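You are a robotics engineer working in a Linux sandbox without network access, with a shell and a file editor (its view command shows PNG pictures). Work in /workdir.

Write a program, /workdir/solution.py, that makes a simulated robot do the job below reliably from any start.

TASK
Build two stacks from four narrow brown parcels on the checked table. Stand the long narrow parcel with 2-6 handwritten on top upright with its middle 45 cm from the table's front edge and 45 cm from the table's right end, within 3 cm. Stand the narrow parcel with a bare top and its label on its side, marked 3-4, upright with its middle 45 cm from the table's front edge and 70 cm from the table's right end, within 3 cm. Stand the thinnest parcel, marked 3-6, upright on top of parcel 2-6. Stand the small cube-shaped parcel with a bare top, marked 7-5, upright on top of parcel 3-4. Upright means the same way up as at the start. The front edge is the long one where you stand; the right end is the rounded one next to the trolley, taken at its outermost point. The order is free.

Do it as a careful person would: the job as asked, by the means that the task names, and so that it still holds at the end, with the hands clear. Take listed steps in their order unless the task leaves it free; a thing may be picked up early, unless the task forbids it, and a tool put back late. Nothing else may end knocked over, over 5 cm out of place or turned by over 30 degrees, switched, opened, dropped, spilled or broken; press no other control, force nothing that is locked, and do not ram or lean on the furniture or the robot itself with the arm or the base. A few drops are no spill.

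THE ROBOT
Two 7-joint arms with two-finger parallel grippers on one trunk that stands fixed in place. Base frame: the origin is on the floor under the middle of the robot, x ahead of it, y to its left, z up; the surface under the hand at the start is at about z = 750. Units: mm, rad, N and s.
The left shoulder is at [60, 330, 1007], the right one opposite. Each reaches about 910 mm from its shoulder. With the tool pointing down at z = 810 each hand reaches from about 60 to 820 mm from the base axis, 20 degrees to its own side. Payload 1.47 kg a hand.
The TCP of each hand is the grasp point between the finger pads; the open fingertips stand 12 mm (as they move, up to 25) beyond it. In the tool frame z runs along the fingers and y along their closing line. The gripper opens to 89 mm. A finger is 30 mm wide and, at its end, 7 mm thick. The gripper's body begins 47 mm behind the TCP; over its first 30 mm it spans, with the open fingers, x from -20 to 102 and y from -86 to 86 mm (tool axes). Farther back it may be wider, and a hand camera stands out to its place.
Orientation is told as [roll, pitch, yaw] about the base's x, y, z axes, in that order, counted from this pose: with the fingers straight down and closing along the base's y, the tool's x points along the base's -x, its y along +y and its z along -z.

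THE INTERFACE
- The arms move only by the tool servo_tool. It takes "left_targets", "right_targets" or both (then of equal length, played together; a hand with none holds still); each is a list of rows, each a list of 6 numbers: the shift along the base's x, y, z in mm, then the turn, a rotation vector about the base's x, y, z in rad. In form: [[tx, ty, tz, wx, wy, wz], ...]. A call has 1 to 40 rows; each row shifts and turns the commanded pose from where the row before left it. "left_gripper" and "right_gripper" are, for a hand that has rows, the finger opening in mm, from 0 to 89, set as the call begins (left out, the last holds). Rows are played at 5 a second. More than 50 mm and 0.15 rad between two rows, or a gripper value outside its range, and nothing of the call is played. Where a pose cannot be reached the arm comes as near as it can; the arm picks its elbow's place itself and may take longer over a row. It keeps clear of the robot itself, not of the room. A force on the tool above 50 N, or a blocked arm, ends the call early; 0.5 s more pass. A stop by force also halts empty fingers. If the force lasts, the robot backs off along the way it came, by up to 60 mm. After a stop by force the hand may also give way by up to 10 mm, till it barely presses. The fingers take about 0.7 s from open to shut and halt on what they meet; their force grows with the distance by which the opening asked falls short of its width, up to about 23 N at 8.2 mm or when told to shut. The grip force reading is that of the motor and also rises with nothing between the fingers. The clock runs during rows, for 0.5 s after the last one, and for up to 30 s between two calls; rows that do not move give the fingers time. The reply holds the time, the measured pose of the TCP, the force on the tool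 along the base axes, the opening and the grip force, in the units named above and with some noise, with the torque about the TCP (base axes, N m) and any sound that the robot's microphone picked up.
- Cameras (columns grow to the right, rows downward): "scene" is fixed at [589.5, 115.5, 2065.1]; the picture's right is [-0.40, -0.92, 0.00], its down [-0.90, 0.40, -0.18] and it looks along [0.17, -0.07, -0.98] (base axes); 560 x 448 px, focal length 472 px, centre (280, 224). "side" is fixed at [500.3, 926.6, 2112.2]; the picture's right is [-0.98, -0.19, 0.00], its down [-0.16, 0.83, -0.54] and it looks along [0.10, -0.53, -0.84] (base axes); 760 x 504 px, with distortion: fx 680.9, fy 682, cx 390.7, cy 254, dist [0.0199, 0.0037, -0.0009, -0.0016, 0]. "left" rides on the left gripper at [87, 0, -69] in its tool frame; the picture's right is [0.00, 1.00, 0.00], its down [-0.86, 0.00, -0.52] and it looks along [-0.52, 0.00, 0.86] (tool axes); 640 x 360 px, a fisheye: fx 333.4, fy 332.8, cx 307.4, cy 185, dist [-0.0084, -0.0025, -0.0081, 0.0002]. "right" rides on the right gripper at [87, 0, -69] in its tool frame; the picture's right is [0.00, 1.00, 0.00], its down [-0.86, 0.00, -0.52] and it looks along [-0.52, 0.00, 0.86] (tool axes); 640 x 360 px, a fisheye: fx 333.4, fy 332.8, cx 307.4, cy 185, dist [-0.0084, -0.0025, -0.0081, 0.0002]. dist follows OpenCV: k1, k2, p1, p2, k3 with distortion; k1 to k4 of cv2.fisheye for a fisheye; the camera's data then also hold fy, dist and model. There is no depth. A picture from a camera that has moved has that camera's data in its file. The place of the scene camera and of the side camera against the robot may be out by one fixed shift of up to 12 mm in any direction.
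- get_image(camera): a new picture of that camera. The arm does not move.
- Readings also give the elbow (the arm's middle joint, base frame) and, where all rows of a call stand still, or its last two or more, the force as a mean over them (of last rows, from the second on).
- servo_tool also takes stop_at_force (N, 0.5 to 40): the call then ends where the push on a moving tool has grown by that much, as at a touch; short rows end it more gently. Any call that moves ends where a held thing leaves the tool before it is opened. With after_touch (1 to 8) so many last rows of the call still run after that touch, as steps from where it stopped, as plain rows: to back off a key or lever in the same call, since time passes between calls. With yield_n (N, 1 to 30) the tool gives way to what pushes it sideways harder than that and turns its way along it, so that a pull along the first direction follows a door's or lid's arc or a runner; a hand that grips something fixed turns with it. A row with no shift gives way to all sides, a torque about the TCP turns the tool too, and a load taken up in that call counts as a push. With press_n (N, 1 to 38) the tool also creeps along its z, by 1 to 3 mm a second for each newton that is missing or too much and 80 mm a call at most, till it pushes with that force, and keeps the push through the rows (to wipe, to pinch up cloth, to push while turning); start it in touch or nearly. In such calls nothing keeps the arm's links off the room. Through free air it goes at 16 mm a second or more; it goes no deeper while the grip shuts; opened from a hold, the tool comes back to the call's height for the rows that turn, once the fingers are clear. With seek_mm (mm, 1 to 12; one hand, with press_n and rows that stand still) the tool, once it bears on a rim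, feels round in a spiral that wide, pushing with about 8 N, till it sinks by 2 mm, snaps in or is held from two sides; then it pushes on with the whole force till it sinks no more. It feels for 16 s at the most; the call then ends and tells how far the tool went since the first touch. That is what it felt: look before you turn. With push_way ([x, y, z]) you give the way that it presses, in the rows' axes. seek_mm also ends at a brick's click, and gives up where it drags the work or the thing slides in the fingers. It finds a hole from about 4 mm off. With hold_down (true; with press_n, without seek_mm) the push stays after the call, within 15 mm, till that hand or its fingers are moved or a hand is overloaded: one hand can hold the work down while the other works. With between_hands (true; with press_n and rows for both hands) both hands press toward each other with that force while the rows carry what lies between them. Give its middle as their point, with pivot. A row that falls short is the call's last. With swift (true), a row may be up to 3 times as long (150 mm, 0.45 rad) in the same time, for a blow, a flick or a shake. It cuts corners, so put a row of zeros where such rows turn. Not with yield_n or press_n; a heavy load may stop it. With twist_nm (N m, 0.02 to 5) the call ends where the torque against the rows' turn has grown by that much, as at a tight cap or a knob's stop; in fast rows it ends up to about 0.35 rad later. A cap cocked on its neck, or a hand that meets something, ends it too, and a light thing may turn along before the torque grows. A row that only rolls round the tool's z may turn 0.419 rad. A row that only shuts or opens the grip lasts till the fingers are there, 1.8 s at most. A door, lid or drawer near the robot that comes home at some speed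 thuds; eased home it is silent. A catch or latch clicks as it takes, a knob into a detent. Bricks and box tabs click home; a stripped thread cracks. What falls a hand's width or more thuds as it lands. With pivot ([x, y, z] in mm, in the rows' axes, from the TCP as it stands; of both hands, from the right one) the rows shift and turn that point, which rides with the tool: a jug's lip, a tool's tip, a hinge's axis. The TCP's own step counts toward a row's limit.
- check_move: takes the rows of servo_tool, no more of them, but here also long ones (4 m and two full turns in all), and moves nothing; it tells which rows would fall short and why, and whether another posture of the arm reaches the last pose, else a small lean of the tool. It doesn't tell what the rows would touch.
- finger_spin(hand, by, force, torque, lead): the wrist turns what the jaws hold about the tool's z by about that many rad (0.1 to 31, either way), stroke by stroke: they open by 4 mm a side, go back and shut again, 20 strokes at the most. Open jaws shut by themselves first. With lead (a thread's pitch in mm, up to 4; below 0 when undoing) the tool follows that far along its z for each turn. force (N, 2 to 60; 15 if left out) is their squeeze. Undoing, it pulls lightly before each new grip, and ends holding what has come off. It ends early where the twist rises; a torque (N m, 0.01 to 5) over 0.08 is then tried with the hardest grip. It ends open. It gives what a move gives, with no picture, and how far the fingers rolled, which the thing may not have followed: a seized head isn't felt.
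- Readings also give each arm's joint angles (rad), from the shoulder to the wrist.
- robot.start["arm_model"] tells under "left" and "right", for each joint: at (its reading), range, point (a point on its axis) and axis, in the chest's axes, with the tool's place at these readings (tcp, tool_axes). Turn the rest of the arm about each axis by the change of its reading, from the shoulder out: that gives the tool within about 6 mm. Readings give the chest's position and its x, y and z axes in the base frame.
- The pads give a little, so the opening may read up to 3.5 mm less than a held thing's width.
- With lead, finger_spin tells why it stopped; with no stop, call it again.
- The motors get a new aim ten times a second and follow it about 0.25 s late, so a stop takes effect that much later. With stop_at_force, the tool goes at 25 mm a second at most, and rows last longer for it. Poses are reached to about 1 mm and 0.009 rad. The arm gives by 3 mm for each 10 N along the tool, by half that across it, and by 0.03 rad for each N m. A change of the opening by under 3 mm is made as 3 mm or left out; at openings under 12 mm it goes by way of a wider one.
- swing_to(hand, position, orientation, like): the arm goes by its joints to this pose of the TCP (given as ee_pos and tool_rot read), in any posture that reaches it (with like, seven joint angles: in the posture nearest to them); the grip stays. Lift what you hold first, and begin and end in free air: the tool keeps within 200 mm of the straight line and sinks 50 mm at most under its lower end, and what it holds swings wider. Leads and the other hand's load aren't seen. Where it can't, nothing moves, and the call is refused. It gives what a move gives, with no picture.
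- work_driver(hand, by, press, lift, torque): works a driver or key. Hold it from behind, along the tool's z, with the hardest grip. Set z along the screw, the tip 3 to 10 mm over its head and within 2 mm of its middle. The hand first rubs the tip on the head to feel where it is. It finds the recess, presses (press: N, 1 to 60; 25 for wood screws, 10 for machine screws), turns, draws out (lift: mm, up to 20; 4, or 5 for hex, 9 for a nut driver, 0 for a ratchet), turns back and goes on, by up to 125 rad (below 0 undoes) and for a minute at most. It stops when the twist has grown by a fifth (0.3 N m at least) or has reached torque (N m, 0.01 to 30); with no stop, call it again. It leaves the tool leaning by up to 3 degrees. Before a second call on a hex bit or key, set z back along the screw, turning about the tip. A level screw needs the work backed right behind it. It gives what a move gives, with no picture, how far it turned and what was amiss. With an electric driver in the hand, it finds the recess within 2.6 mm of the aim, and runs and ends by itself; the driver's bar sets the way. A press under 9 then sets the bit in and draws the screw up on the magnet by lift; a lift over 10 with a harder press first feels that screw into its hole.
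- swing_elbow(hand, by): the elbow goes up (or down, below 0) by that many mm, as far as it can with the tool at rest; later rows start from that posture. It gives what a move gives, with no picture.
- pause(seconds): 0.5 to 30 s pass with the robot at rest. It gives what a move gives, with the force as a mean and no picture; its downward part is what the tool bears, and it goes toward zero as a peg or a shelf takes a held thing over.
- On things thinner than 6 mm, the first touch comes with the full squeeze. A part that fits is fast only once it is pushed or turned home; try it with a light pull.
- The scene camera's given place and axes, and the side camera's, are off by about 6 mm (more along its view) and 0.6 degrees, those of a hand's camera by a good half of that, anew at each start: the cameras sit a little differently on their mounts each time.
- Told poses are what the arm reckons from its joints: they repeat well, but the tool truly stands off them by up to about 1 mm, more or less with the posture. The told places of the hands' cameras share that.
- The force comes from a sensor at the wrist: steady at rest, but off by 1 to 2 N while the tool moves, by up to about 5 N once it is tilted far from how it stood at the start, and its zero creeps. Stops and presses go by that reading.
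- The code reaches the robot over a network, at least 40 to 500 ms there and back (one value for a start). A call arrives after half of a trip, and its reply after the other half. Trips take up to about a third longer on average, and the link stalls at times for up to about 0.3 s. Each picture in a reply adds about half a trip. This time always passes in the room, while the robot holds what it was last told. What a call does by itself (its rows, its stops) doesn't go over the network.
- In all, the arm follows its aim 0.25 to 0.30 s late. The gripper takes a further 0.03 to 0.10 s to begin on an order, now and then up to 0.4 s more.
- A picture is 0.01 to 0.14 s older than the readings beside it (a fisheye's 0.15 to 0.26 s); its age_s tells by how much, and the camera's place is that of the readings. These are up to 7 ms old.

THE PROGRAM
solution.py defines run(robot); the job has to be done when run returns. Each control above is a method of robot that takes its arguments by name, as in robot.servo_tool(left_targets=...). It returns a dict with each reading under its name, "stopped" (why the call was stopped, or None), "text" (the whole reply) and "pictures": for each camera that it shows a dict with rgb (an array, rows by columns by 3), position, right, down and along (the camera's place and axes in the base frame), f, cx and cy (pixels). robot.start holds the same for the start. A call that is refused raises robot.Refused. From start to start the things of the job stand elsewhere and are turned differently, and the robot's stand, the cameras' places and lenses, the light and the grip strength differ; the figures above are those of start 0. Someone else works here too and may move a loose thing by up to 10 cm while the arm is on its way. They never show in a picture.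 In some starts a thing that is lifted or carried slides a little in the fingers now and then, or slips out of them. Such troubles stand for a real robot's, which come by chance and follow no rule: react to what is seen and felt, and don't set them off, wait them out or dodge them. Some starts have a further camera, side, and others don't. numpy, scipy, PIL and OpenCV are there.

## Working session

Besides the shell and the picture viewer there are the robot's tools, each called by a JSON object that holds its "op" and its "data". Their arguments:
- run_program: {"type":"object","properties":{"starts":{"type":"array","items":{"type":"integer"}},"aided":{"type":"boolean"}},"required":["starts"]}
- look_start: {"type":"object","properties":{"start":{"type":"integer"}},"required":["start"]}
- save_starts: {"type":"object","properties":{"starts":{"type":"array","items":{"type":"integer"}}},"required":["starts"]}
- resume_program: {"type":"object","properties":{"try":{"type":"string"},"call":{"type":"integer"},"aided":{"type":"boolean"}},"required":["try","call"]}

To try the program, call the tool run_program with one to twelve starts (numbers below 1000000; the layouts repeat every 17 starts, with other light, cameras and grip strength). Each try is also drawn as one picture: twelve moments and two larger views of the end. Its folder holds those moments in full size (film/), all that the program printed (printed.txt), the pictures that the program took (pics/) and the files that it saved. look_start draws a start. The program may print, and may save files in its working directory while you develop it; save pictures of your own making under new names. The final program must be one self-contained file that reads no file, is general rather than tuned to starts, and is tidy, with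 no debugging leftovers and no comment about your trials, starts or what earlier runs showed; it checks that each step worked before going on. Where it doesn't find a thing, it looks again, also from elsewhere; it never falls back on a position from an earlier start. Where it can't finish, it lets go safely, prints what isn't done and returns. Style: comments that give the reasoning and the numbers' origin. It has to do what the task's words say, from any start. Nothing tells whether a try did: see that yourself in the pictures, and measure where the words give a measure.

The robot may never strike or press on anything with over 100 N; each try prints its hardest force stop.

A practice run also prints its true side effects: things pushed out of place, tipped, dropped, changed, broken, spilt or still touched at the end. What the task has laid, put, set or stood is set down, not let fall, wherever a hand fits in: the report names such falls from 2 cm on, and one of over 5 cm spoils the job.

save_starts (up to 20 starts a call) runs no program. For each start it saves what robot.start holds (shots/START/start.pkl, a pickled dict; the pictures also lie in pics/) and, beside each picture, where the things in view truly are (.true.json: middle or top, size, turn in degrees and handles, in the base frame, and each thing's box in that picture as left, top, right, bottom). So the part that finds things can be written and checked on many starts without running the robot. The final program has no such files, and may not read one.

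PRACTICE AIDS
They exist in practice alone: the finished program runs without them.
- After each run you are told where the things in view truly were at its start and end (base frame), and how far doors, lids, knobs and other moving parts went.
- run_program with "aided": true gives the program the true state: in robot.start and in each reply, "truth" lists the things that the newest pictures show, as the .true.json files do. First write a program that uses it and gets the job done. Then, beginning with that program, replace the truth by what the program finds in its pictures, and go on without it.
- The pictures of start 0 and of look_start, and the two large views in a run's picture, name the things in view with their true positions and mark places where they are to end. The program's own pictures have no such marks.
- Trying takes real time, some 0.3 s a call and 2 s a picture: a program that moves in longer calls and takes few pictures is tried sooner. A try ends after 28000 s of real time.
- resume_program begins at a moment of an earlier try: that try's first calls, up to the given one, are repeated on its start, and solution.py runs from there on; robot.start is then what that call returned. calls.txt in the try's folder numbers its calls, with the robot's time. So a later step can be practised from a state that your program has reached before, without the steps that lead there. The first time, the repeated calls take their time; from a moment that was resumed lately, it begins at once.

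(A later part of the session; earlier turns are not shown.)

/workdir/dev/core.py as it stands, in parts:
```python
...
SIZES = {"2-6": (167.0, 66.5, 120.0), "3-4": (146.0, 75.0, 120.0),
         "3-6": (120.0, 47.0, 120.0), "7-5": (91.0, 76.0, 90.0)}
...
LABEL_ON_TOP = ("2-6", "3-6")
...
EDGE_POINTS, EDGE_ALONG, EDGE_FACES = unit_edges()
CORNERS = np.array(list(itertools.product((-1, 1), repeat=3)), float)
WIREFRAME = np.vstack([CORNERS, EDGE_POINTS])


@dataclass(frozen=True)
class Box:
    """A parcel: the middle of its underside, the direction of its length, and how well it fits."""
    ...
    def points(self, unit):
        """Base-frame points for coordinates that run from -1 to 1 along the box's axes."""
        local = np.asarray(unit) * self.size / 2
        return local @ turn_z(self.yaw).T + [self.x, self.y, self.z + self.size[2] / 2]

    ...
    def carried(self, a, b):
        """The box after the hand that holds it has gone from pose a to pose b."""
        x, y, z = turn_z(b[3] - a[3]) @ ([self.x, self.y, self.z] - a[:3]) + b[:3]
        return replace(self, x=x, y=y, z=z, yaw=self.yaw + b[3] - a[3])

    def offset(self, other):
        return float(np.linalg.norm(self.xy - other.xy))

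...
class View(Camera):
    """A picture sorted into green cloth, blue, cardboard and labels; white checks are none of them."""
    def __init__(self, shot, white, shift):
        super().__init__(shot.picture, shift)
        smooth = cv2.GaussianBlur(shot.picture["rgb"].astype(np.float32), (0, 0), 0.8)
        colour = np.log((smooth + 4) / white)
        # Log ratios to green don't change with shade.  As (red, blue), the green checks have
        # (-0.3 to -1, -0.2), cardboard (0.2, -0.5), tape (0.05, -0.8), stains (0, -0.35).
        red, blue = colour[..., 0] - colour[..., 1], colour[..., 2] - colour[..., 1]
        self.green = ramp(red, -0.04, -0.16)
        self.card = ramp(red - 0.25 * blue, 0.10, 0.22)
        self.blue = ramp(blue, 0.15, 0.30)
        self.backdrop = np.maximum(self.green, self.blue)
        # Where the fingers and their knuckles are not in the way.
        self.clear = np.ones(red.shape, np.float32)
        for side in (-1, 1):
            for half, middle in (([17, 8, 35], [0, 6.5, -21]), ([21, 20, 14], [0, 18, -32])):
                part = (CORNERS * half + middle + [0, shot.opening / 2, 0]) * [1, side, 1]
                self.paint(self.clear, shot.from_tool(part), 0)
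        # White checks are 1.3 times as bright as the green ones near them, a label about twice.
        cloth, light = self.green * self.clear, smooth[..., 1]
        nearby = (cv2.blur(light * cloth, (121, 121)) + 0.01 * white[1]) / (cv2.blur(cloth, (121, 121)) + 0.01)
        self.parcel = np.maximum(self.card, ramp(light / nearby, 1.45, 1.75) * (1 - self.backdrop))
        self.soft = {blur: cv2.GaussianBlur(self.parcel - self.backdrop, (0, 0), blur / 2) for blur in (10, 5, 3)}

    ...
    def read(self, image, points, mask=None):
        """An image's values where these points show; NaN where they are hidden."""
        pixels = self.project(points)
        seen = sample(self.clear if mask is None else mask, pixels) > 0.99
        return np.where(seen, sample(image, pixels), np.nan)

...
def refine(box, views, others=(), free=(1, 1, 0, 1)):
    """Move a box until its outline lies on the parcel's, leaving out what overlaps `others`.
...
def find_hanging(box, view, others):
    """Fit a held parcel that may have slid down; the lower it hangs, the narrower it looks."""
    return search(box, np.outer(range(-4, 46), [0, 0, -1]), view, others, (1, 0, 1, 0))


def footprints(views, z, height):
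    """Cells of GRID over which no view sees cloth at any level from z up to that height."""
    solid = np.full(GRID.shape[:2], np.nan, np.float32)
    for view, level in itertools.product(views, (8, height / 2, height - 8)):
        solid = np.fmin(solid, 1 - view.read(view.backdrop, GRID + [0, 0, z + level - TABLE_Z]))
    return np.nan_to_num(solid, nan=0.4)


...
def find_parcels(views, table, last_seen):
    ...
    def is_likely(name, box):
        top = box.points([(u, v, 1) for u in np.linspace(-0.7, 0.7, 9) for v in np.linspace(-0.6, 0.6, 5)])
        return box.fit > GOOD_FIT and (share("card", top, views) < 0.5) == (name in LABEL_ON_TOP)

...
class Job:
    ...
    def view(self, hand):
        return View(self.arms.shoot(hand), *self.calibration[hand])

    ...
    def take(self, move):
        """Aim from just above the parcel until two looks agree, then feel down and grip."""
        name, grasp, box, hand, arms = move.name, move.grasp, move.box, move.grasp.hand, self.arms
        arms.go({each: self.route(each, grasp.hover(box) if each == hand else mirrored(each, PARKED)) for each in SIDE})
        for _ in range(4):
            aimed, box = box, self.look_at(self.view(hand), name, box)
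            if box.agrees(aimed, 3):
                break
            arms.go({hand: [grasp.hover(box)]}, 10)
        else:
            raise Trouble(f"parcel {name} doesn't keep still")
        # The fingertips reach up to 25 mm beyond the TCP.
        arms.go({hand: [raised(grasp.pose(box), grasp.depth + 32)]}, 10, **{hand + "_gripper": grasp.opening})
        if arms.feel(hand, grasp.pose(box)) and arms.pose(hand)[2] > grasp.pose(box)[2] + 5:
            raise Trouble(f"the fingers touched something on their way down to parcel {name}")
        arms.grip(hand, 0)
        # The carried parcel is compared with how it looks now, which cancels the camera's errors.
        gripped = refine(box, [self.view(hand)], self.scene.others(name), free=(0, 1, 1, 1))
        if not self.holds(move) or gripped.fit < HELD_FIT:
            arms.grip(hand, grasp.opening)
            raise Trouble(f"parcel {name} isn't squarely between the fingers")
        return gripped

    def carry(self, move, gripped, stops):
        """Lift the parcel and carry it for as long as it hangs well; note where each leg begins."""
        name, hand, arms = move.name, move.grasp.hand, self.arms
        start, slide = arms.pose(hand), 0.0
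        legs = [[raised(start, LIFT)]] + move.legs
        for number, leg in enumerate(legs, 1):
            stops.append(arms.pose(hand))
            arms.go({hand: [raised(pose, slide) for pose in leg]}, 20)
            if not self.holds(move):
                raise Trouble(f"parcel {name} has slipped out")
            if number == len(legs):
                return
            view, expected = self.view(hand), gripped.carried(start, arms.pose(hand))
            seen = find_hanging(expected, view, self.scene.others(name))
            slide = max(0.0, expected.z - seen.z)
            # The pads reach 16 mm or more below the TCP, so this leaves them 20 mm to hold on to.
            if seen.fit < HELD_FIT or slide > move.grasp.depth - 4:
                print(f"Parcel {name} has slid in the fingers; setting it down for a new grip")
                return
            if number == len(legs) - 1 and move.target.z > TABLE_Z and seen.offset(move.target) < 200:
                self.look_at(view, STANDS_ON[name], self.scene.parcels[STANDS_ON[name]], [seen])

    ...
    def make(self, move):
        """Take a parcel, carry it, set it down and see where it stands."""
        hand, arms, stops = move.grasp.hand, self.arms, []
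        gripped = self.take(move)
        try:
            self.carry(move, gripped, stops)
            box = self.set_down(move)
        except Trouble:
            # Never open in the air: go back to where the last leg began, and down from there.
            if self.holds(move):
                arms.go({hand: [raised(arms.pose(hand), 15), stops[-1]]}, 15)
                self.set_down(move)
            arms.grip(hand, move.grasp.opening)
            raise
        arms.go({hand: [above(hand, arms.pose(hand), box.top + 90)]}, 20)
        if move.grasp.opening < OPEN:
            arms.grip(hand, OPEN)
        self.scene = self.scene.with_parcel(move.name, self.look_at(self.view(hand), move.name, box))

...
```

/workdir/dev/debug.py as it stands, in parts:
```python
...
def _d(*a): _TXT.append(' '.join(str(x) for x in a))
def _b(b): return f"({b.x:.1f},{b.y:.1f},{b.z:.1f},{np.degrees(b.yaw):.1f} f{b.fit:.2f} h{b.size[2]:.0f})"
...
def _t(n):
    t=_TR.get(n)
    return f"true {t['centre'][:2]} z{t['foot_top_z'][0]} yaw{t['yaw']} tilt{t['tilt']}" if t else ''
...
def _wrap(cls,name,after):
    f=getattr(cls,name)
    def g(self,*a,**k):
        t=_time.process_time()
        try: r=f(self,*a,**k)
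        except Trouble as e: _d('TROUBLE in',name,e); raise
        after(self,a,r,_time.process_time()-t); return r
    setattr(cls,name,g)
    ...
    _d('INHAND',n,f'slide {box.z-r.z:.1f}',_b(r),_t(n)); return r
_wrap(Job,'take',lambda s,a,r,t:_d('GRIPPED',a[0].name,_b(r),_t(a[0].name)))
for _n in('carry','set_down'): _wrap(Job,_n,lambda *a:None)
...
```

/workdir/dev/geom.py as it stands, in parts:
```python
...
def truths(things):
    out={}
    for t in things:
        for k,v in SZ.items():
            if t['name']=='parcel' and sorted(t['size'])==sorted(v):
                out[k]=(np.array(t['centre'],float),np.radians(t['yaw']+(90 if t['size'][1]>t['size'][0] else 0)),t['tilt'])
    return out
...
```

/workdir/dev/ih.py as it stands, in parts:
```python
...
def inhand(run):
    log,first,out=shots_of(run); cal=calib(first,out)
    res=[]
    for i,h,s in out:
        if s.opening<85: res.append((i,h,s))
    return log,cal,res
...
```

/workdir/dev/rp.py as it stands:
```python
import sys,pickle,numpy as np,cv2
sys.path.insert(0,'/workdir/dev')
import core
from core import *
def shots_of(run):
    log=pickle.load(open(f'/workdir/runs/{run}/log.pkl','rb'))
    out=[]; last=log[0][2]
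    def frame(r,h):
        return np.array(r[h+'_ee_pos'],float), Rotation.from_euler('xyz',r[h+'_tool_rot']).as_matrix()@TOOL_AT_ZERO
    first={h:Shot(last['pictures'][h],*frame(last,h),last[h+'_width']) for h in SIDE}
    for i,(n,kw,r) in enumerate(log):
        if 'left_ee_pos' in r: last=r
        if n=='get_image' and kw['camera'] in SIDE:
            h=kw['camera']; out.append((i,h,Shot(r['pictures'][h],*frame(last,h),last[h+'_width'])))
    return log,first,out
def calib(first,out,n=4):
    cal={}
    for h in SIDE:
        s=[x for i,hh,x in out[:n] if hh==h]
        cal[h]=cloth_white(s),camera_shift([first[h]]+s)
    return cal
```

View /tmp/a.png

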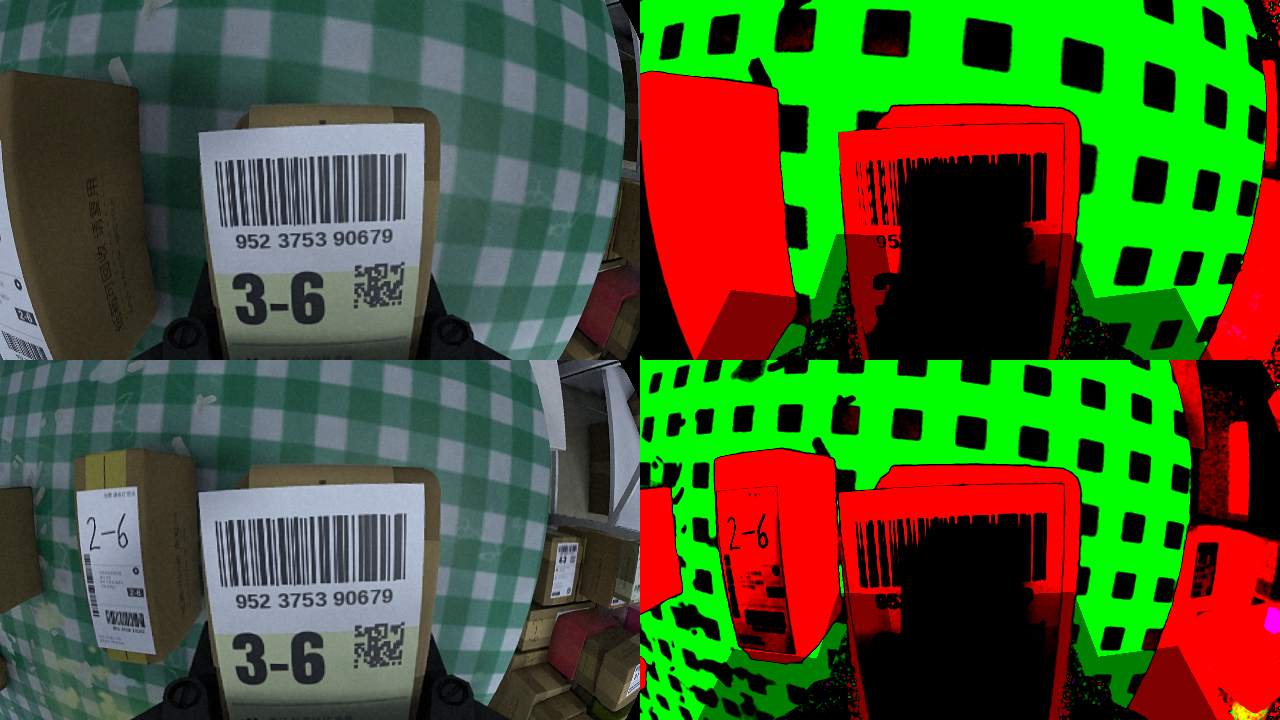

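```bash
cd /workdir/dev && cat ih.py; ls ../runs; cat > t21.py <<'EOF'
from ih import *
import geom
R=[]
for run in sys.argv[1:]:
  log,cal,res=inhand(run); TR={}
  idx={i:(h,s) for i,h,s in res}
  for i,(n,kw,r) in enumerate(log):
    TR.update(geom.truths(r.get('truth') or []))
    if i not in idx: continue
    h,s=idx[i]
    if s.opening>82: continue
    v=View(s,*cal[h]); v.light=cv2.GaussianBlur(s.picture['rgb'][...,1].astype(np.float32),(0,0),2)
    pose=np.r_[s.tcp,np.arctan2(s.axes[0,1],-s.axes[1,1])]
    B={n:Box(SIZES[n],c[0],c[1],c[2]-SIZES[n][2]/2,y) for n,(c,y,t) in TR.items()}
    first=log[i-1][1].get(h+'_gripper')==0
    if first: name=min(B,key=lambda n:np.linalg.norm(B[n].points([0,0,1])-s.tcp))
    others=[b for n,b in B.items() if n!=name]
    top=[(u,w,1) for u in np.linspace(-.9,.9,60) for w in np.linspace(-.85,.85,30)]
    if first:
        ref=refine(B[name],[v],others,free=(0,1,1,1)); p0=pose; t0=B[name]; a=v.read(v.light,ref.points(top)); v0=v
    else:
        e=ref.carried(p0,pose); te=t0.carried(p0,pose)
        b=v.read(v.light,e.points(top)); ok=np.isfinite(a+b)
        c=np.corrcoef(a[ok],b[ok])[0,1]
        hb=find_hanging(e,v,others)
        R.append((name,c,te.z-B[name].z,B[name].offset(te),e.z-hb.z,hb.fit,run,i))
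for name in SIZES:
    print(name,'unmoved ncc',np.percentile([r[1] for r in R if r[0]==name and r[2]<6 and r[3]<6],[0,10,25,50,100]).round(2), len([r for r in R if r[0]==name]))
    for r in R:
        if r[0]==name and (r[2]>=6 or r[3]>=6 or r[4]>8): print('    ncc %.2f true slide %.1f along %.1f  est %.1f fit %.2f'%r[1:6],r[6:])
EOF
python t21.py $(ls ../runs | grep -E '^0(08|09|10)_')
```

```text
from rp import *
import re
def inhand(run):
    log,first,out=shots_of(run); cal=calib(first,out)
    res=[]
    for i,h,s in out:
        if s.opening<85: res.append((i,h,s))
    return log,cal,res
if __name__=='__main__':
    run=sys.argv[1]; log,cal,res=inhand(run)
    ims=[]
    for i,h,s in res:
        im=cv2.resize(s.picture['rgb'],(320,180),interpolation=cv2.INTER_AREA); im=np.clip(im*1.4,0,255).astype(np.uint8)
        cv2.putText(im,f'{i} w{s.opening} F{log[i-1][2].get(h+"_force",[0,0,0])[2]}',(2,12),0,.45,(255,255,0),1); ims.append(im)
    while len(ims)%5: ims.append(ims[0]*0)
    cv2.imwrite('/tmp/a.png',np.vstack([np.hstack(ims[k:k+5]) for k in range(0,len(ims),5)])[...,::-1])
002_start4
003_start4
004_start4
005_start0
005_start1
005_start2
005_start3
005_start5
005_start6
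005_start7
005_start8
007_start2
008_start0
008_start2
009_start1
009_start105
009_start112
009_start3
009_start4
009_start8
010_start200
010_start201
010_start202
010_start203
010_start204
010_start205
010_start206
010_start207
2-6 unmoved ncc [0.96 0.98 0.99 0.99 1.  ] 21
    ncc 0.36 true slide 27.9 along 17.5  est 27.6 fit 0.35 ('008_start0', 19)
3-4 unmoved ncc [0.92 0.97 0.99 1.   1.  ] 24
    ncc 0.51 true slide 27.7 along 85.0  est 1.8 fit -1.51 ('008_start0', 59)
    ncc 0.39 true slide 27.0 along 60.5  est -4.5 fit -1.54 ('008_start0', 81)
    ncc 1.00 true slide 0.0 along 0.4  est 9.6 fit 0.91 ('009_start112', 47)
    ncc 0.88 true slide 6.0 along 0.4  est 4.6 fit 1.06 ('009_start112', 67)
3-6 unmoved ncc [0.72 0.85 0.92 0.96 1.  ] 66
    ncc 0.71 true slide 8.4 along 0.8  est 6.0 fit 1.31 ('008_start0', 198)
    ncc 0.10 true slide 27.3 along 21.9  est 30.2 fit -0.78 ('009_start112', 117)
    ncc 0.23 true slide 29.0 along 3.4  est 28.5 fit 1.45 ('010_start200', 61)
    ncc 0.23 true slide 29.2 along 3.5  est 29.6 fit 1.35 ('010_start200', 63)
    ncc 0.78 true slide 6.2 along 0.2  est 3.5 fit 1.53 ('010_start202', 73)
    ncc 0.16 true slide 28.0 along 2.1  est 27.6 fit 0.90 ('010_start206', 52)
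    ncc 0.20 true slide 28.7 along 2.2  est 28.0 fit 1.04 ('010_start206', 54)
    ncc 0.26 true slide 28.0 along 1.4  est 28.0 fit 0.98 ('010_start206', 56)
7-5 unmoved ncc [0.76 0.84 0.88 0.99 1.  ] 55
    ncc 0.57 true slide 27.7 along 13.3  est 27.0 fit 0.16 ('008_start0', 140)
    ncc 0.47 true slide 30.2 along 16.3  est 32.2 fit 1.24 ('009_start112', 179)
    ncc 0.93 true slide 0.3 along 0.5  est 12.8 fit 1.15 ('009_start4', 74)
    ncc 0.78 true slide 28.5 along 0.2  est 27.9 fit 1.00 ('010_start206', 90)
```

```bash
cd /workdir/dev && cp core.py core_v2.py && python - <<'EOF'
s=open('core.py').read()
def rep(a,b):
    global s
    assert s.count(a)==1,(s.count(a),a)
    s=s.replace(a,b)
rep('''WIREFRAME = np.vstack([CORNERS, EDGE_POINTS])
''','''WIREFRAME = np.vstack([CORNERS, EDGE_POINTS])
TOP_FACE = np.array([(u, v, 1) for u in np.linspace(-0.9, 0.9, 60) for v in np.linspace(-0.85, 0.85, 30)])
''')
rep('''        cloth, light = self.green * self.clear, smooth[..., 1]
''','''        cloth, light = self.green * self.clear, smooth[..., 1]
        self.print = cv2.GaussianBlur(light, (0, 0), 2)
''')
rep('''def footprints(views, z, height):''','''def same_label(view, box, earlier_view, earlier_box):
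    """Whether a label shows on a box's top as it did earlier; a slide of 10 mm scrambles its print."""
    now, then = (v.read(v.print, b.points(TOP_FACE)) for v, b in ((view, box), (earlier_view, earlier_box)))
    both = np.isfinite(now + then)
    return np.corrcoef(now[both], then[both])[0, 1] > 0.65


def footprints(views, z, height):''')
rep('''        top = box.points([(u, v, 1) for u in np.linspace(-0.7, 0.7, 9) for v in np.linspace(-0.6, 0.6, 5)])
''','''        top = box.points(TOP_FACE * [0.75, 0.75, 1])
''')
rep('''        gripped = refine(box, [self.view(hand)], self.scene.others(name), free=(0, 1, 1, 1))
''','''        view = self.view(hand)
        gripped = refine(box, [view], self.scene.others(name), free=(0, 1, 1, 1))
''')
rep('''        return gripped

    def carry(self, move, gripped, stops):''','''        return view, gripped

    def carry(self, move, first_view, gripped, stops):''')
rep('''            view, expected = self.view(hand), gripped.carried(start, arms.pose(hand))
            seen = find_hanging(expected, view, self.scene.others(name))
''','''            view = self.view(hand)
            seen = expected = gripped.carried(start, arms.pose(hand))
            # A label can stick out and spoil the outline, so its print is asked first.
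            if not (name in LABEL_ON_TOP and same_label(view, expected, first_view, gripped)):
                seen = find_hanging(expected, view, self.scene.others(name))
''')
rep('''        gripped = self.take(move)
        try:
            self.carry(move, gripped, stops)''','''        view, gripped = self.take(move)
        try:
            self.carry(move, view, gripped, stops)''')
s=s.replace('self.print','self.shading').replace('v.print','v.shading')
open('core.py','w').write(s)
d=open('debug.py').read()
d=d.replace("_wrap(Job,'take',lambda s,a,r,t:_d('GRIPPED',a[0].name,_b(r),_t(a[0].name)))","""_wrap(Job,'take',lambda s,a,r,t:_d('GRIPPED',a[0].name,_b(r[1]),_t(a[0].name)))
_sl=same_label
def same_label(v,box,*a):
    r=_sl(v,box,*a); n=[k for k in SIZES if SIZES[k]==box.size][0]
    _d('LABEL',n,r,_b(box),_t(n)); return r""")
open('debug.py','w').write(d)
EOF
cat t15.py | head -30; python t15.py 010_start200 010_start203 2>&1 | tail; cd ..; cat dev/core.py dev/debug.py > solution.py
```

```text
from rp import *
import geom
run,N,name=sys.argv[1],int(sys.argv[2]),sys.argv[3]
log,first,out=shots_of(run); cal=calib(first,out); idx={i:(h,s) for i,h,s in out}; TR={}
for i in range(N+1): TR.update(geom.truths(log[i][2].get('truth') or []))
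h,s=idx[N]; v=View(s,*cal[h]); B={n:Box(SIZES[n],c[0],c[1],round(c[2]-SIZES[n][2]/2),y) for n,(c,y,t) in TR.items()}
t=B[name]; oth=[b for n,b in B.items() if n!=name]; m=v.masks_for(t,oth)
P=np.array([(t.x+d*np.cos(t.yaw),t.y+d*np.sin(t.yaw),t.z,t.yaw) for d in range(-21,22,3)])
for blur in(10,5,3): print(blur,outline_fit(t.size,P,[v],[m],blur)[0].round(2))
im=(np.dstack([v.card,v.green,v.blue])*255*(0.3+0.7*m[1][...,None])).astype(np.uint8)
for u in v.project(t.points(WIREFRAME)): cv2.circle(im,tuple(np.round(u).astype(int)),1,(255,255,255),-1)
cv2.imwrite('/tmp/a.png',np.hstack([s.picture['rgb'],im])[...,::-1])
Traceback (most recent call last):
  File "/workdir/dev/t15.py", line 3, in <module>
    run,N,name=sys.argv[1],int(sys.argv[2]),sys.argv[3]
                           ~~~^^^^^^^^^^^^^
ValueError: invalid literal for int() with base 10: '010_start203'
```

{"op": "run_program", "data": {"starts": [208,209,210,211,212,213,214,215,216,217,218,219], "aided": true}}

```text
start 208: the program ran to its end; ended at 134 s after 86 calls; force stops 0; side effects: none; picture: runs/011_start208/film.png
truly, at the start (base frame, mm): parcel middle [612.0, -37.0, 810.0], turned -90.0 degrees; sorting table top [1010.0, 60.0, 750.0], turned -90.0 degrees; parcel middle [641.0, 132.0, 810.0], turned -90.0 degrees; parcel middle [622.0, -184.0, 810.0], turned 36.0 degrees; parcel middle [590.0, 406.0, 795.0], turned 69.0 degrees
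truly, at the end (base frame, mm): parcel middle [861.0, -97.0, 810.0], turned -90.0 degrees; sorting table top [1010.0, 60.0, 750.0], turned -90.0 degrees; parcel middle [863.0, 153.0, 810.0], turned -90.0 degrees; parcel middle [860.0, -96.0, 930.0], turned 0.0 degrees; parcel middle [864.0, 153.0, 915.0], turned 90.0 degrees
truly, parts that move: scanner trigger slides from 0 (shut) to 5 (open) mm: -0 at the start, -0 to -0 on the way, -0 at the end
Looking again: parcel 3-4 isn't where it was expected
Both stacks stand in place.

start 209: the program ran to its end; ended at 139 s after 79 calls; force stops 0; side effects: none; picture: runs/011_start209/film.png
truly, at the start (base frame, mm): parcel middle [540.0, 32.0, 810.0], turned -90.0 degrees; sorting table top [960.0, 110.0, 750.0], turned -90.0 degrees; parcel middle [598.0, 229.0, 810.0], turned -90.0 degrees; parcel middle [599.0, -143.0, 810.0], turned -140.0 degrees; parcel middle [566.0, 436.0, 795.0], turned -37.0 degrees
truly, at the end (base frame, mm): parcel middle [811.0, -50.0, 810.0], turned -90.0 degrees; sorting table top [960.0, 110.0, 750.0], turned -90.0 degrees; parcel middle [812.0, 198.0, 810.0], turned -90.0 degrees; parcel middle [812.0, -49.0, 930.0], turned -180.0 degrees; parcel middle [812.0, 199.0, 915.0], turned -91.0 degrees
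truly, parts that move: scanner trigger slides from 0 (shut) to 5 (open) mm: -0 at the start, -0 to -0 on the way, -0 at the end
Both stacks stand in place.

start 210: the program ran to its end; ended at 131 s after 79 calls; force stops 0; side effects: none; picture: runs/011_start210/film.png
truly, at the start (base frame, mm): parcel middle [569.0, -156.0, 810.0], turned -90.0 degrees; sorting table top [960.0, 60.0, 750.0], turned -90.0 degrees; parcel middle [575.0, 163.0, 810.0], turned -90.0 degrees; parcel middle [580.0, -276.0, 810.0], turned 147.0 degrees; parcel middle [526.0, 338.0, 795.0], turned -129.0 degrees
truly, at the end (base frame, mm): parcel middle [810.0, -94.0, 810.0], turned -91.0 degrees; sorting table top [960.0, 60.0, 750.0], turned -90.0 degrees; parcel middle [811.0, 155.0, 810.0], turned -90.0 degrees; parcel middle [810.0, -94.0, 930.0], turned 179.0 degrees; parcel middle [814.0, 156.0, 915.0], turned -91.0 degrees
truly, parts that move: scanner trigger slides from 0 (shut) to 5 (open) mm: -0 at the start, -0 to -0 on the way, -0 at the end
Both stacks stand in place.

start 211: the program ran to its end; ended at 147 s after 92 calls; force stops 0; side effects: none; picture: runs/011_start211/film.png
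truly, at the start (base frame, mm): parcel middle [612.0, -24.0, 810.0], turned -90.0 degrees; sorting table top [960.0, 60.0, 750.0], turned -90.0 degrees; parcel middle [590.0, 141.0, 810.0], turned -90.0 degrees; parcel middle [568.0, -244.0, 810.0], turned -60.0 degrees; parcel middle [579.0, 423.0, 795.0], turned 32.0 degrees
truly, at the end (base frame, mm): parcel middle [810.0, -96.0, 810.0], turned -90.0 degrees; sorting table top [960.0, 60.0, 750.0], turned -90.0 degrees; parcel middle [811.0, 153.0, 810.0], turned -90.0 degrees; parcel middle [810.0, -98.0, 930.0], turned 0.0 degrees; parcel middle [813.0, 153.0, 915.0], turned 89.0 degrees
truly, parts that move: scanner trigger slides from 0 (shut) to 5 (open) mm: -0 at the start, -0 to -0 on the way, -0 at the end
Parcel 3-4 has slid in the fingers; setting it down for a new grip
Both stacks stand in place.

start 212: the program ran to its end; ended at 207 s after 121 calls; force stops 0; side effects: none; picture: runs/011_start212/film.png
truly, at the start (base frame, mm): parcel middle [610.0, -171.0, 810.0], turned -90.0 degrees; sorting table top [960.0, 10.0, 750.0], turned -90.0 degrees; parcel middle [614.0, 88.0, 810.0], turned -90.0 degrees; parcel middle [598.0, -340.0, 810.0], turned -15.0 degrees; parcel middle [585.0, 339.0, 795.0], turned -179.0 degrees
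truly, at the end (base frame, mm): parcel middle [812.0, -139.0, 810.0], turned -90.0 degrees; sorting table top [960.0, 10.0, 750.0], turned -90.0 degrees; parcel middle [810.0, 110.0, 810.0], turned -90.0 degrees; parcel middle [813.0, -140.0, 930.0], turned 0.0 degrees; parcel middle [811.0, 111.0, 915.0], turned -90.0 degrees
truly, parts that move: scanner trigger slides from 0 (shut) to 5 (open) mm: -0 at the start, -0 to -0 on the way, -0 at the end
Looking again: stopped in row 5 (right hand): the held thing left the tool; the commanded pose is now the measured one
Parcel 7-5 has slid in the fingers; setting it down for a new grip
Looking again: parcel 7-5 isn't where it was expected
Both stacks stand in place.

start 213: the program ran to its end; ended at 121 s after 79 calls; force stops 0; side effects: none; picture: runs/011_start213/film.png
truly, at the start (base frame, mm): parcel middle [580.0, -33.0, 810.0], turned -90.0 degrees; sorting table top [960.0, 10.0, 750.0], turned -90.0 degrees; parcel middle [586.0, 153.0, 810.0], turned -90.0 degrees; parcel middle [564.0, -266.0, 810.0], turned 54.0 degrees; parcel middle [573.0, 374.0, 795.0], turned 90.0 degrees
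truly, at the end (base frame, mm): parcel middle [810.0, -146.0, 810.0], turned -90.0 degrees; sorting table top [960.0, 10.0, 750.0], turned -90.0 degrees; parcel middle [810.0, 106.0, 810.0], turned -90.0 degrees; parcel middle [811.0, -148.0, 930.0], turned 0.0 degrees; parcel middle [811.0, 106.0, 915.0], turned 89.0 degrees
truly, parts that move: scanner trigger slides from 0 (shut) to 5 (open) mm: -0 at the start, -0 to -0 on the way, -0 at the end
Both stacks stand in place.

start 214: the program ran to its end; ended at 159 s after 88 calls; force stops 0; side effects: none; picture: runs/011_start214/film.png
truly, at the start (base frame, mm): parcel middle [604.0, -33.0, 810.0], turned -90.0 degrees; sorting table top [1010.0, 60.0, 750.0], turned -90.0 degrees; parcel middle [620.0, 182.0, 810.0], turned -90.0 degrees; parcel middle [610.0, -209.0, 810.0], turned 178.0 degrees; parcel middle [569.0, 349.0, 795.0], turned 44.0 degrees
truly, at the end (base frame, mm): parcel middle [860.0, -101.0, 810.0], turned -90.0 degrees; sorting table top [1010.0, 60.0, 750.0], turned -90.0 degrees; parcel middle [860.0, 148.0, 810.0], turned -90.0 degrees; parcel middle [860.0, -102.0, 930.0], turned -180.0 degrees; parcel middle [861.0, 147.0, 915.0], turned 90.0 degrees
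truly, parts that move: scanner trigger slides from 0 (shut) to 5 (open) mm: -0 at the start, -0 to -0 on the way, -0 at the end
Looking again: parcel 2-6 isn't where it was expected
Both stacks stand in place.

start 215: the program ran to its end; ended at 128 s after 81 calls; force stops 0; side effects: none; picture: runs/011_start215/film.png
truly, at the start (base frame, mm): parcel middle [609.0, -25.0, 810.0], turned -90.0 degrees; sorting table top [960.0, 10.0, 750.0], turned -90.0 degrees; parcel middle [607.0, 130.0, 810.0], turned -90.0 degrees; parcel middle [589.0, -280.0, 810.0], turned 57.0 degrees; parcel middle [601.0, 374.0, 795.0], turned -60.0 degrees
truly, at the end (base frame, mm): parcel middle [812.0, -149.0, 810.0], turned -90.0 degrees; sorting table top [960.0, 10.0, 750.0], turned -90.0 degrees; parcel middle [812.0, 102.0, 810.0], turned -90.0 degrees; parcel middle [813.0, -150.0, 930.0], turned 0.0 degrees; parcel middle [812.0, 104.0, 915.0], turned -90.0 degrees
truly, parts that move: scanner trigger slides from 0 (shut) to 5 (open) mm: -0 at the start, -0 to -0 on the way, -0 at the end
Both stacks stand in place.

start 216: the program ran to its end; ended at 143 s after 84 calls; force stops 0; side effects: none; picture: runs/011_start216/film.png
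truly, at the start (base frame, mm): parcel middle [559.0, -140.0, 810.0], turned -90.0 degrees; sorting table top [910.0, 60.0, 750.0], turned -90.0 degrees; parcel middle [527.0, 123.0, 810.0], turned -90.0 degrees; parcel middle [548.0, -281.0, 810.0], turned -101.0 degrees; parcel middle [569.0, 344.0, 795.0], turned 46.0 degrees
truly, at the end (base frame, mm): parcel middle [758.0, -98.0, 810.0], turned -90.0 degrees; sorting table top [910.0, 60.0, 750.0], turned -90.0 degrees; parcel middle [758.0, 153.0, 810.0], turned -90.0 degrees; parcel middle [756.0, -97.0, 930.0], turned 180.0 degrees; parcel middle [760.0, 153.0, 915.0], turned 89.0 degrees
truly, parts that move: scanner trigger slides from 0 (shut) to 5 (open) mm: -0 at the start, -0 to -0 on the way, -0 at the end
Looking again: parcel 2-6 isn't where it was expected
Both stacks stand in place.

start 217: the program ran to its end; ended at 250 s after 167 calls; force stops 0; side effects: none; picture: runs/011_start217/film.png
truly, at the start (base frame, mm): parcel middle [503.0, -104.0, 810.0], turned -90.0 degrees; sorting table top [910.0, 110.0, 750.0], turned -90.0 degrees; parcel middle [485.0, 181.0, 810.0], turned -90.0 degrees; parcel middle [536.0, -254.0, 810.0], turned -95.0 degrees; parcel middle [541.0, 391.0, 795.0], turned -32.0 degrees
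truly, at the end (base frame, mm): parcel middle [760.0, -45.0, 810.0], turned -90.0 degrees; sorting table top [910.0, 110.0, 750.0], turned -90.0 degrees; parcel middle [761.0, 205.0, 810.0], turned -90.0 degrees; parcel middle [759.0, -45.0, 930.0], turned 180.0 degrees; parcel middle [764.0, 206.0, 915.0], turned -91.0 degrees
truly, parts that move: scanner trigger slides from 0 (shut) to 5 (open) mm: -0 at the start, -0 to -0 on the way, -0 at the end
Looking again: parcel 2-6 isn't where it was expected
Looking again: stopped in row 14 (left hand): the held thing left the tool; the commanded pose is now the measured one
Both stacks stand in place.

start 218: the program ran to its end; ended at 247 s after 144 calls; force stops 0; side effects: none; picture: runs/011_start218/film.png
truly, at the start (base frame, mm): parcel middle [564.0, -79.0, 810.0], turned -90.0 degrees; sorting table top [960.0, 60.0, 750.0], turned -90.0 degrees; parcel middle [542.0, 194.0, 810.0], turned -90.0 degrees; parcel middle [593.0, -309.0, 810.0], turned -22.0 degrees; parcel middle [544.0, 379.0, 795.0], turned -142.0 degrees
truly, at the end (base frame, mm): parcel middle [810.0, -103.0, 810.0], turned -91.0 degrees; sorting table top [960.0, 60.0, 750.0], turned -90.0 degrees; parcel middle [812.0, 147.0, 810.0], turned -91.0 degrees; parcel middle [810.0, -105.0, 930.0], turned -1.0 degrees; parcel middle [815.0, 148.0, 915.0], turned -91.0 degrees
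truly, parts that move: scanner trigger slides from 0 (shut) to 5 (open) mm: -0 at the start, -0 to -0 on the way, -0 at the end
Parcel 2-6 has slid in the fingers; setting it down for a new grip
Looking again: parcel 2-6 isn't where it was expected
Parcel 3-6 has slid in the fingers; setting it down for a new grip
Looking again: stopped in row 6 (right hand): the held thing left the tool; the commanded pose is now the measured one
Both stacks stand in place.

start 219: the program ran to its end; ended at 187 s after 123 calls; force stops 0; side effects: none; picture: runs/011_start219/film.png
truly, at the start (base frame, mm): parcel middle [555.0, -52.0, 810.0], turned -90.0 degrees; sorting table top [910.0, 110.0, 750.0], turned -90.0 degrees; parcel middle [542.0, 200.0, 810.0], turned -90.0 degrees; parcel middle [539.0, -204.0, 810.0], turned 12.0 degrees; parcel middle [509.0, 404.0, 795.0], turned -2.0 degrees
truly, at the end (base frame, mm): parcel middle [759.0, -50.0, 810.0], turned -91.0 degrees; sorting table top [910.0, 110.0, 750.0], turned -90.0 degrees; parcel middle [760.0, 197.0, 810.0], turned -90.0 degrees; parcel middle [759.0, -50.0, 930.0], turned 0.0 degrees; parcel middle [764.0, 194.0, 915.0], turned -90.0 degrees
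truly, parts that move: scanner trigger slides from 0 (shut) to 5 (open) mm: -0 at the start, -0 to -0 on the way, -0 at the end
Looking again: parcel 2-6 isn't where it was expected
Looking again: parcel 2-6 isn't where it was expected
Looking again: stopped in row 8 (left hand): the held thing left the tool; the commanded pose is now the measured one
Both stacks stand in place.
```

```bash
cd /workdir && grep -v '^  #' runs/011_start217/debug.txt | grep -v '^    ' | cut -c1-150; for s in 212 218 219; do echo == $s; grep -A10 "left the tool" runs/011_start$s/debug.txt | cut -c1-130 | grep -E "left the tool|^    " ; done
```

```text
SURVEY cpu4.8 corner [ 329.4 -492.3] -0.0058 clutter 2199 {'left': [0.5, 6.1, 8.2], 'right': [0.1, -4.2, -1.8]}
PLAN cpu0.0 ('2-6', 'right', 'lean20 d32 o89.0', [[[760, -45, 866]]])
LOOK 2-6 (503.7,-103.8,750.0,0.1 f1.49 h120) true [503.0, -104.0] z750.0 yaw-90.0 tilt0
GRIPPED 2-6 (503.7,-104.1,747.1,-0.3 f1.34 h120) true [503.0, -104.0] z750.0 yaw-90.0 tilt0
LABEL 2-6 True (503.7,-104.1,775.1,-0.3 f1.34 h120) true [503.0, -105.0] z776.0 yaw-90.0 tilt0
TROUBLE in look_at parcel 2-6 isn't where it was expected
SURVEY cpu4.2 corner [ 329.4 -492.3] -0.0058 clutter 2160 {'left': [0.5, 6.1, 8.2], 'right': [0.1, -4.2, -1.8]}
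PLAN cpu0.1 ('2-6', 'right', 'lean20 d32 o89.0', [[[760, -45, 866]]])
LOOK 2-6 (738.3,-46.3,750.0,0.2 f1.65 h120) true [738.0, -46.0] z750.0 yaw-90.0 tilt0
GRIPPED 2-6 (738.3,-46.6,747.5,0.2 f1.20 h120) true [738.0, -47.0] z750.0 yaw-90.0 tilt0
LABEL 2-6 True (738.3,-46.6,775.5,0.2 f1.20 h120) true [738.0, -47.0] z776.0 yaw-90.0 tilt0
LOOK 2-6 (761.4,-44.8,750.0,-0.3 f1.58 h120) true [760.0, -45.0] z750.0 yaw-90.0 tilt0
PLAN cpu0.1 ('3-4', 'left', 'lean20 d32 o89.0', [[[761, 205, 866]]])
LOOK 3-4 (485.6,180.4,750.0,-0.6 f1.17 h120) true [485.0, 181.0] z750.0 yaw-90.0 tilt0
GRIPPED 3-4 (485.6,177.1,750.4,0.0 f1.13 h120) true [486.0, 181.0] z750.0 yaw-90.0 tilt0
INHAND 3-4 slide 28.2 (487.7,177.1,750.1,0.0 f0.99 h120) true [485.0, 179.0] z752.0 yaw-91.0 tilt2
TROUBLE in carry stopped in row 14 (left hand): the held thing left the tool; the commanded pose is now the measured one
SURVEY cpu5.0 corner [ 329.4 -492.3] -0.0058 clutter 2279 {'left': [0.5, 6.1, 8.2], 'right': [0.1, -4.2, -1.8]}
PLAN cpu0.1 ('3-4', 'left', 'lean20 d32 o89.0', [[[761, 205, 866]]])
LOOK 3-4 (697.8,177.8,750.0,-10.1 f0.83 h120) true [697.0, 178.0] z750.0 yaw-98.0 tilt0
GRIPPED 3-4 (697.1,173.8,750.6,-8.7 f1.01 h120) true [698.0, 179.0] z750.0 yaw-99.0 tilt0
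INHAND 3-4 slide 5.5 (697.9,173.7,773.1,-8.7 f1.03 h120) true [698.0, 178.0] z773.0 yaw-100.0 tilt1
LOOK 3-4 (762.4,205.2,750.0,-1.1 f1.05 h120) true [762.0, 206.0] z750.0 yaw-90.0 tilt0
PLAN cpu0.0 ('3-6', 'right', 'lean20 d32 o89.0', [[[760, -195, 866]], [[760, -195, 986]], [[761, -45, 986]]])
LOOK 3-6 (537.2,-251.9,750.0,84.5 f1.20 h120) true [536.0, -254.0] z750.0 yaw-95.0 tilt0
GRIPPED 3-6 (537.0,-251.9,747.5,84.8 f1.15 h120) true [536.0, -254.0] z750.0 yaw-95.0 tilt0
LABEL 3-6 True (537.0,-251.9,775.5,84.8 f1.15 h120) true [536.0, -255.0] z778.0 yaw-95.0 tilt0
LABEL 3-6 True (760.5,-194.7,775.5,-0.1 f1.15 h120) true [758.0, -195.0] z778.0 yaw-180.0 tilt0
LABEL 3-6 False (760.5,-194.7,895.5,-0.1 f1.15 h120) true [758.0, -195.0] z898.0 yaw180.0 tilt0
INHAND 3-6 slide -2.0 (757.6,-194.7,897.5,-0.1 f1.03 h120) true [758.0, -195.0] z898.0 yaw180.0 tilt0
LOOK 2-6 (762.2,-45.7,750.0,-0.7 f1.27 h120) true [760.0, -45.0] z750.0 yaw-90.0 tilt0
LOOK 3-6 (760.5,-44.4,870.0,-0.7 f1.52 h120) true [759.0, -45.0] z870.0 yaw180.0 tilt0
PLAN cpu0.0 ('7-5', 'left', 'lean20 d32 o89.0', [[[543, 393, 956]], [[762, 205, 956]]])
LOOK 7-5 (540.7,390.5,750.0,57.0 f1.25 h90) true [541.0, 391.0] z750.0 yaw-32.0 tilt0
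LOOK 7-5 (540.8,390.0,750.0,57.0 f1.26 h90) true [541.0, 391.0] z750.0 yaw-32.0 tilt0
GRIPPED 7-5 (541.9,389.3,748.4,56.7 f1.04 h90) true [542.0, 391.0] z750.0 yaw-33.0 tilt0
INHAND 7-5 slide 2.0 (542.1,389.6,774.4,56.7 f1.08 h90) true [542.0, 391.0] z776.0 yaw-33.0 tilt0
INHAND 7-5 slide 4.2 (544.6,392.7,894.1,58.5 f1.04 h90) true [544.0, 394.0] z897.0 yaw-31.0 tilt0
LOOK 7-5 (764.2,204.2,870.0,-1.4 f1.37 h90) true [764.0, 205.0] z870.0 yaw-91.0 tilt0
PLAN cpu0.0 None
SURVEY cpu6.0 corner [ 329.4 -492.3] -0.0058 clutter 2246 {'left': [0.5, 6.1, 8.2], 'right': [0.1, -4.2, -1.8]}
PLAN cpu0.1 ('7-5', 'left', 'lean20 d32 o89.0', [[[674, 356, 956]]])
LOOK 7-5 (763.8,204.2,870.0,-1.1 f1.14 h90) true [764.0, 205.0] z870.0 yaw-91.0 tilt0
GRIPPED 7-5 (763.8,204.2,867.9,-1.4 f1.12 h90) true [765.0, 204.0] z869.0 yaw-91.0 tilt0
INHAND 7-5 slide 5.4 (763.8,204.2,890.5,-1.4 f1.09 h90) true [765.0, 204.0] z890.0 yaw-91.0 tilt1
LOOK 7-5 (675.9,355.3,750.0,-1.4 f1.36 h90) true [676.0, 355.0] z750.0 yaw-91.0 tilt0
PLAN cpu0.0 ('3-4', 'left', 'lean20 d32 o89.0', [[[761, 205, 866]]])
LOOK 3-4 (762.2,204.1,750.0,0.1 f0.90 h120) true [762.0, 205.0] z750.0 yaw-90.0 tilt0
LOOK 3-4 (763.0,204.6,750.0,1.6 f0.90 h120) true [762.0, 205.0] z750.0 yaw-90.0 tilt0
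GRIPPED 3-4 (763.1,200.9,750.4,0.2 f0.91 h120) true [763.0, 204.0] z750.0 yaw-89.0 tilt0
INHAND 3-4 slide 3.4 (763.1,200.9,775.0,0.2 f1.01 h120) true [763.0, 205.0] z775.0 yaw-89.0 tilt0
LOOK 3-4 (761.9,204.8,750.0,-1.7 f1.08 h120) true [761.0, 205.0] z750.0 yaw-90.0 tilt0
PLAN cpu0.0 ('7-5', 'left', 'lean20 d32 o89.0', [[[676, 355, 956]], [[762, 205, 956]]])
LOOK 7-5 (675.6,355.0,750.0,-1.4 f1.26 h90) true [676.0, 355.0] z750.0 yaw-91.0 tilt0
GRIPPED 7-5 (675.6,356.2,752.0,-3.1 f0.72 h90) true [677.0, 355.0] z750.0 yaw-91.0 tilt0
INHAND 7-5 slide 6.6 (676.8,356.1,773.4,-3.1 f0.87 h90) true [677.0, 355.0] z775.0 yaw-91.0 tilt0
INHAND 7-5 slide 6.6 (676.9,356.5,900.0,-3.1 f0.96 h90) true [678.0, 356.0] z902.0 yaw-91.0 tilt0
LOOK 3-4 (759.9,206.0,750.0,-3.1 f0.79 h120) true [761.0, 205.0] z750.0 yaw-90.0 tilt0
LOOK 7-5 (764.1,205.1,870.0,-2.1 f1.26 h90) true [764.0, 206.0] z870.0 yaw-91.0 tilt0
PLAN cpu0.0 None
SURVEY cpu6.6 corner [ 329.4 -492.3] -0.0058 clutter 2366 {'left': [0.5, 6.1, 8.2], 'right': [0.1, -4.2, -1.8]}
PLAN cpu0.0 None
== 212
  #46 80.5 r n7 [814.0, -288.4, 957.9] F[0.3, 0.0, -0.1] w0.0 stopped in row 5 (right hand): the held thing left the tool; the com
TROUBLE in carry stopped in row 5 (right hand): the held thing left the tool; the commanded pose is now the measured one
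    2-6 (813.3,-139.0,750.0,0.2 f1.52 h120) true [812.0, -139.0] z750.0 yaw-90.0 tilt0
    3-4 (811.3,109.9,750.0,0.1 f1.36 h120) true [810.0, 110.0] z750.0 yaw-90.0 tilt0
    3-6 (815.5,-285.0,750.0,0.8 f1.36 h120) true [813.0, -288.0] z750.0 yaw0.0 tilt0
    7-5 (585.6,341.5,750.0,91.7 f1.28 h90) true [585.0, 339.0] z750.0 yaw-179.0 tilt0
== 218
  #94 156.9 r n7 [808.5, -254.1, 985.5] F[-0.3, 0.2, -0.8] w0.0 stopped in row 6 (right hand): the held thing left the tool; the c
TROUBLE in carry stopped in row 6 (right hand): the held thing left the tool; the commanded pose is now the measured one
    2-6 (810.5,-104.3,750.0,-0.9 f1.53 h120) true [810.0, -103.0] z750.0 yaw-91.0 tilt0
    3-4 (812.5,147.8,750.0,-1.2 f1.24 h120) true [812.0, 147.0] z750.0 yaw-91.0 tilt0
    3-6 (808.6,-255.2,750.0,0.2 f1.39 h120) true [808.0, -254.0] z750.0 yaw0.0 tilt0
    7-5 (544.2,381.0,750.0,128.0 f1.25 h90) true [544.0, 379.0] z750.0 yaw-142.0 tilt0
== 219
  #93 135.5 l n8 [507.5, 405.8, 959.7] F[0.0, -0.1, 0.0] w0.0 stopped in row 8 (left hand): the held thing left the tool; the comm
TROUBLE in carry stopped in row 8 (left hand): the held thing left the tool; the commanded pose is now the measured one
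    2-6 (759.4,-51.1,750.0,-0.4 f1.60 h120) true [759.0, -50.0] z750.0 yaw-91.0 tilt0
    3-4 (760.3,196.9,750.0,-0.5 f1.27 h120) true [760.0, 197.0] z750.0 yaw-90.0 tilt0
    3-6 (761.0,-51.5,870.0,-0.4 f1.53 h120) true [759.0, -50.0] z870.0 yaw0.0 tilt0
    7-5 (515.0,428.5,750.0,90.6 f1.46 h90) true [515.0, 428.0] z750.0 yaw2.0 tilt0
```

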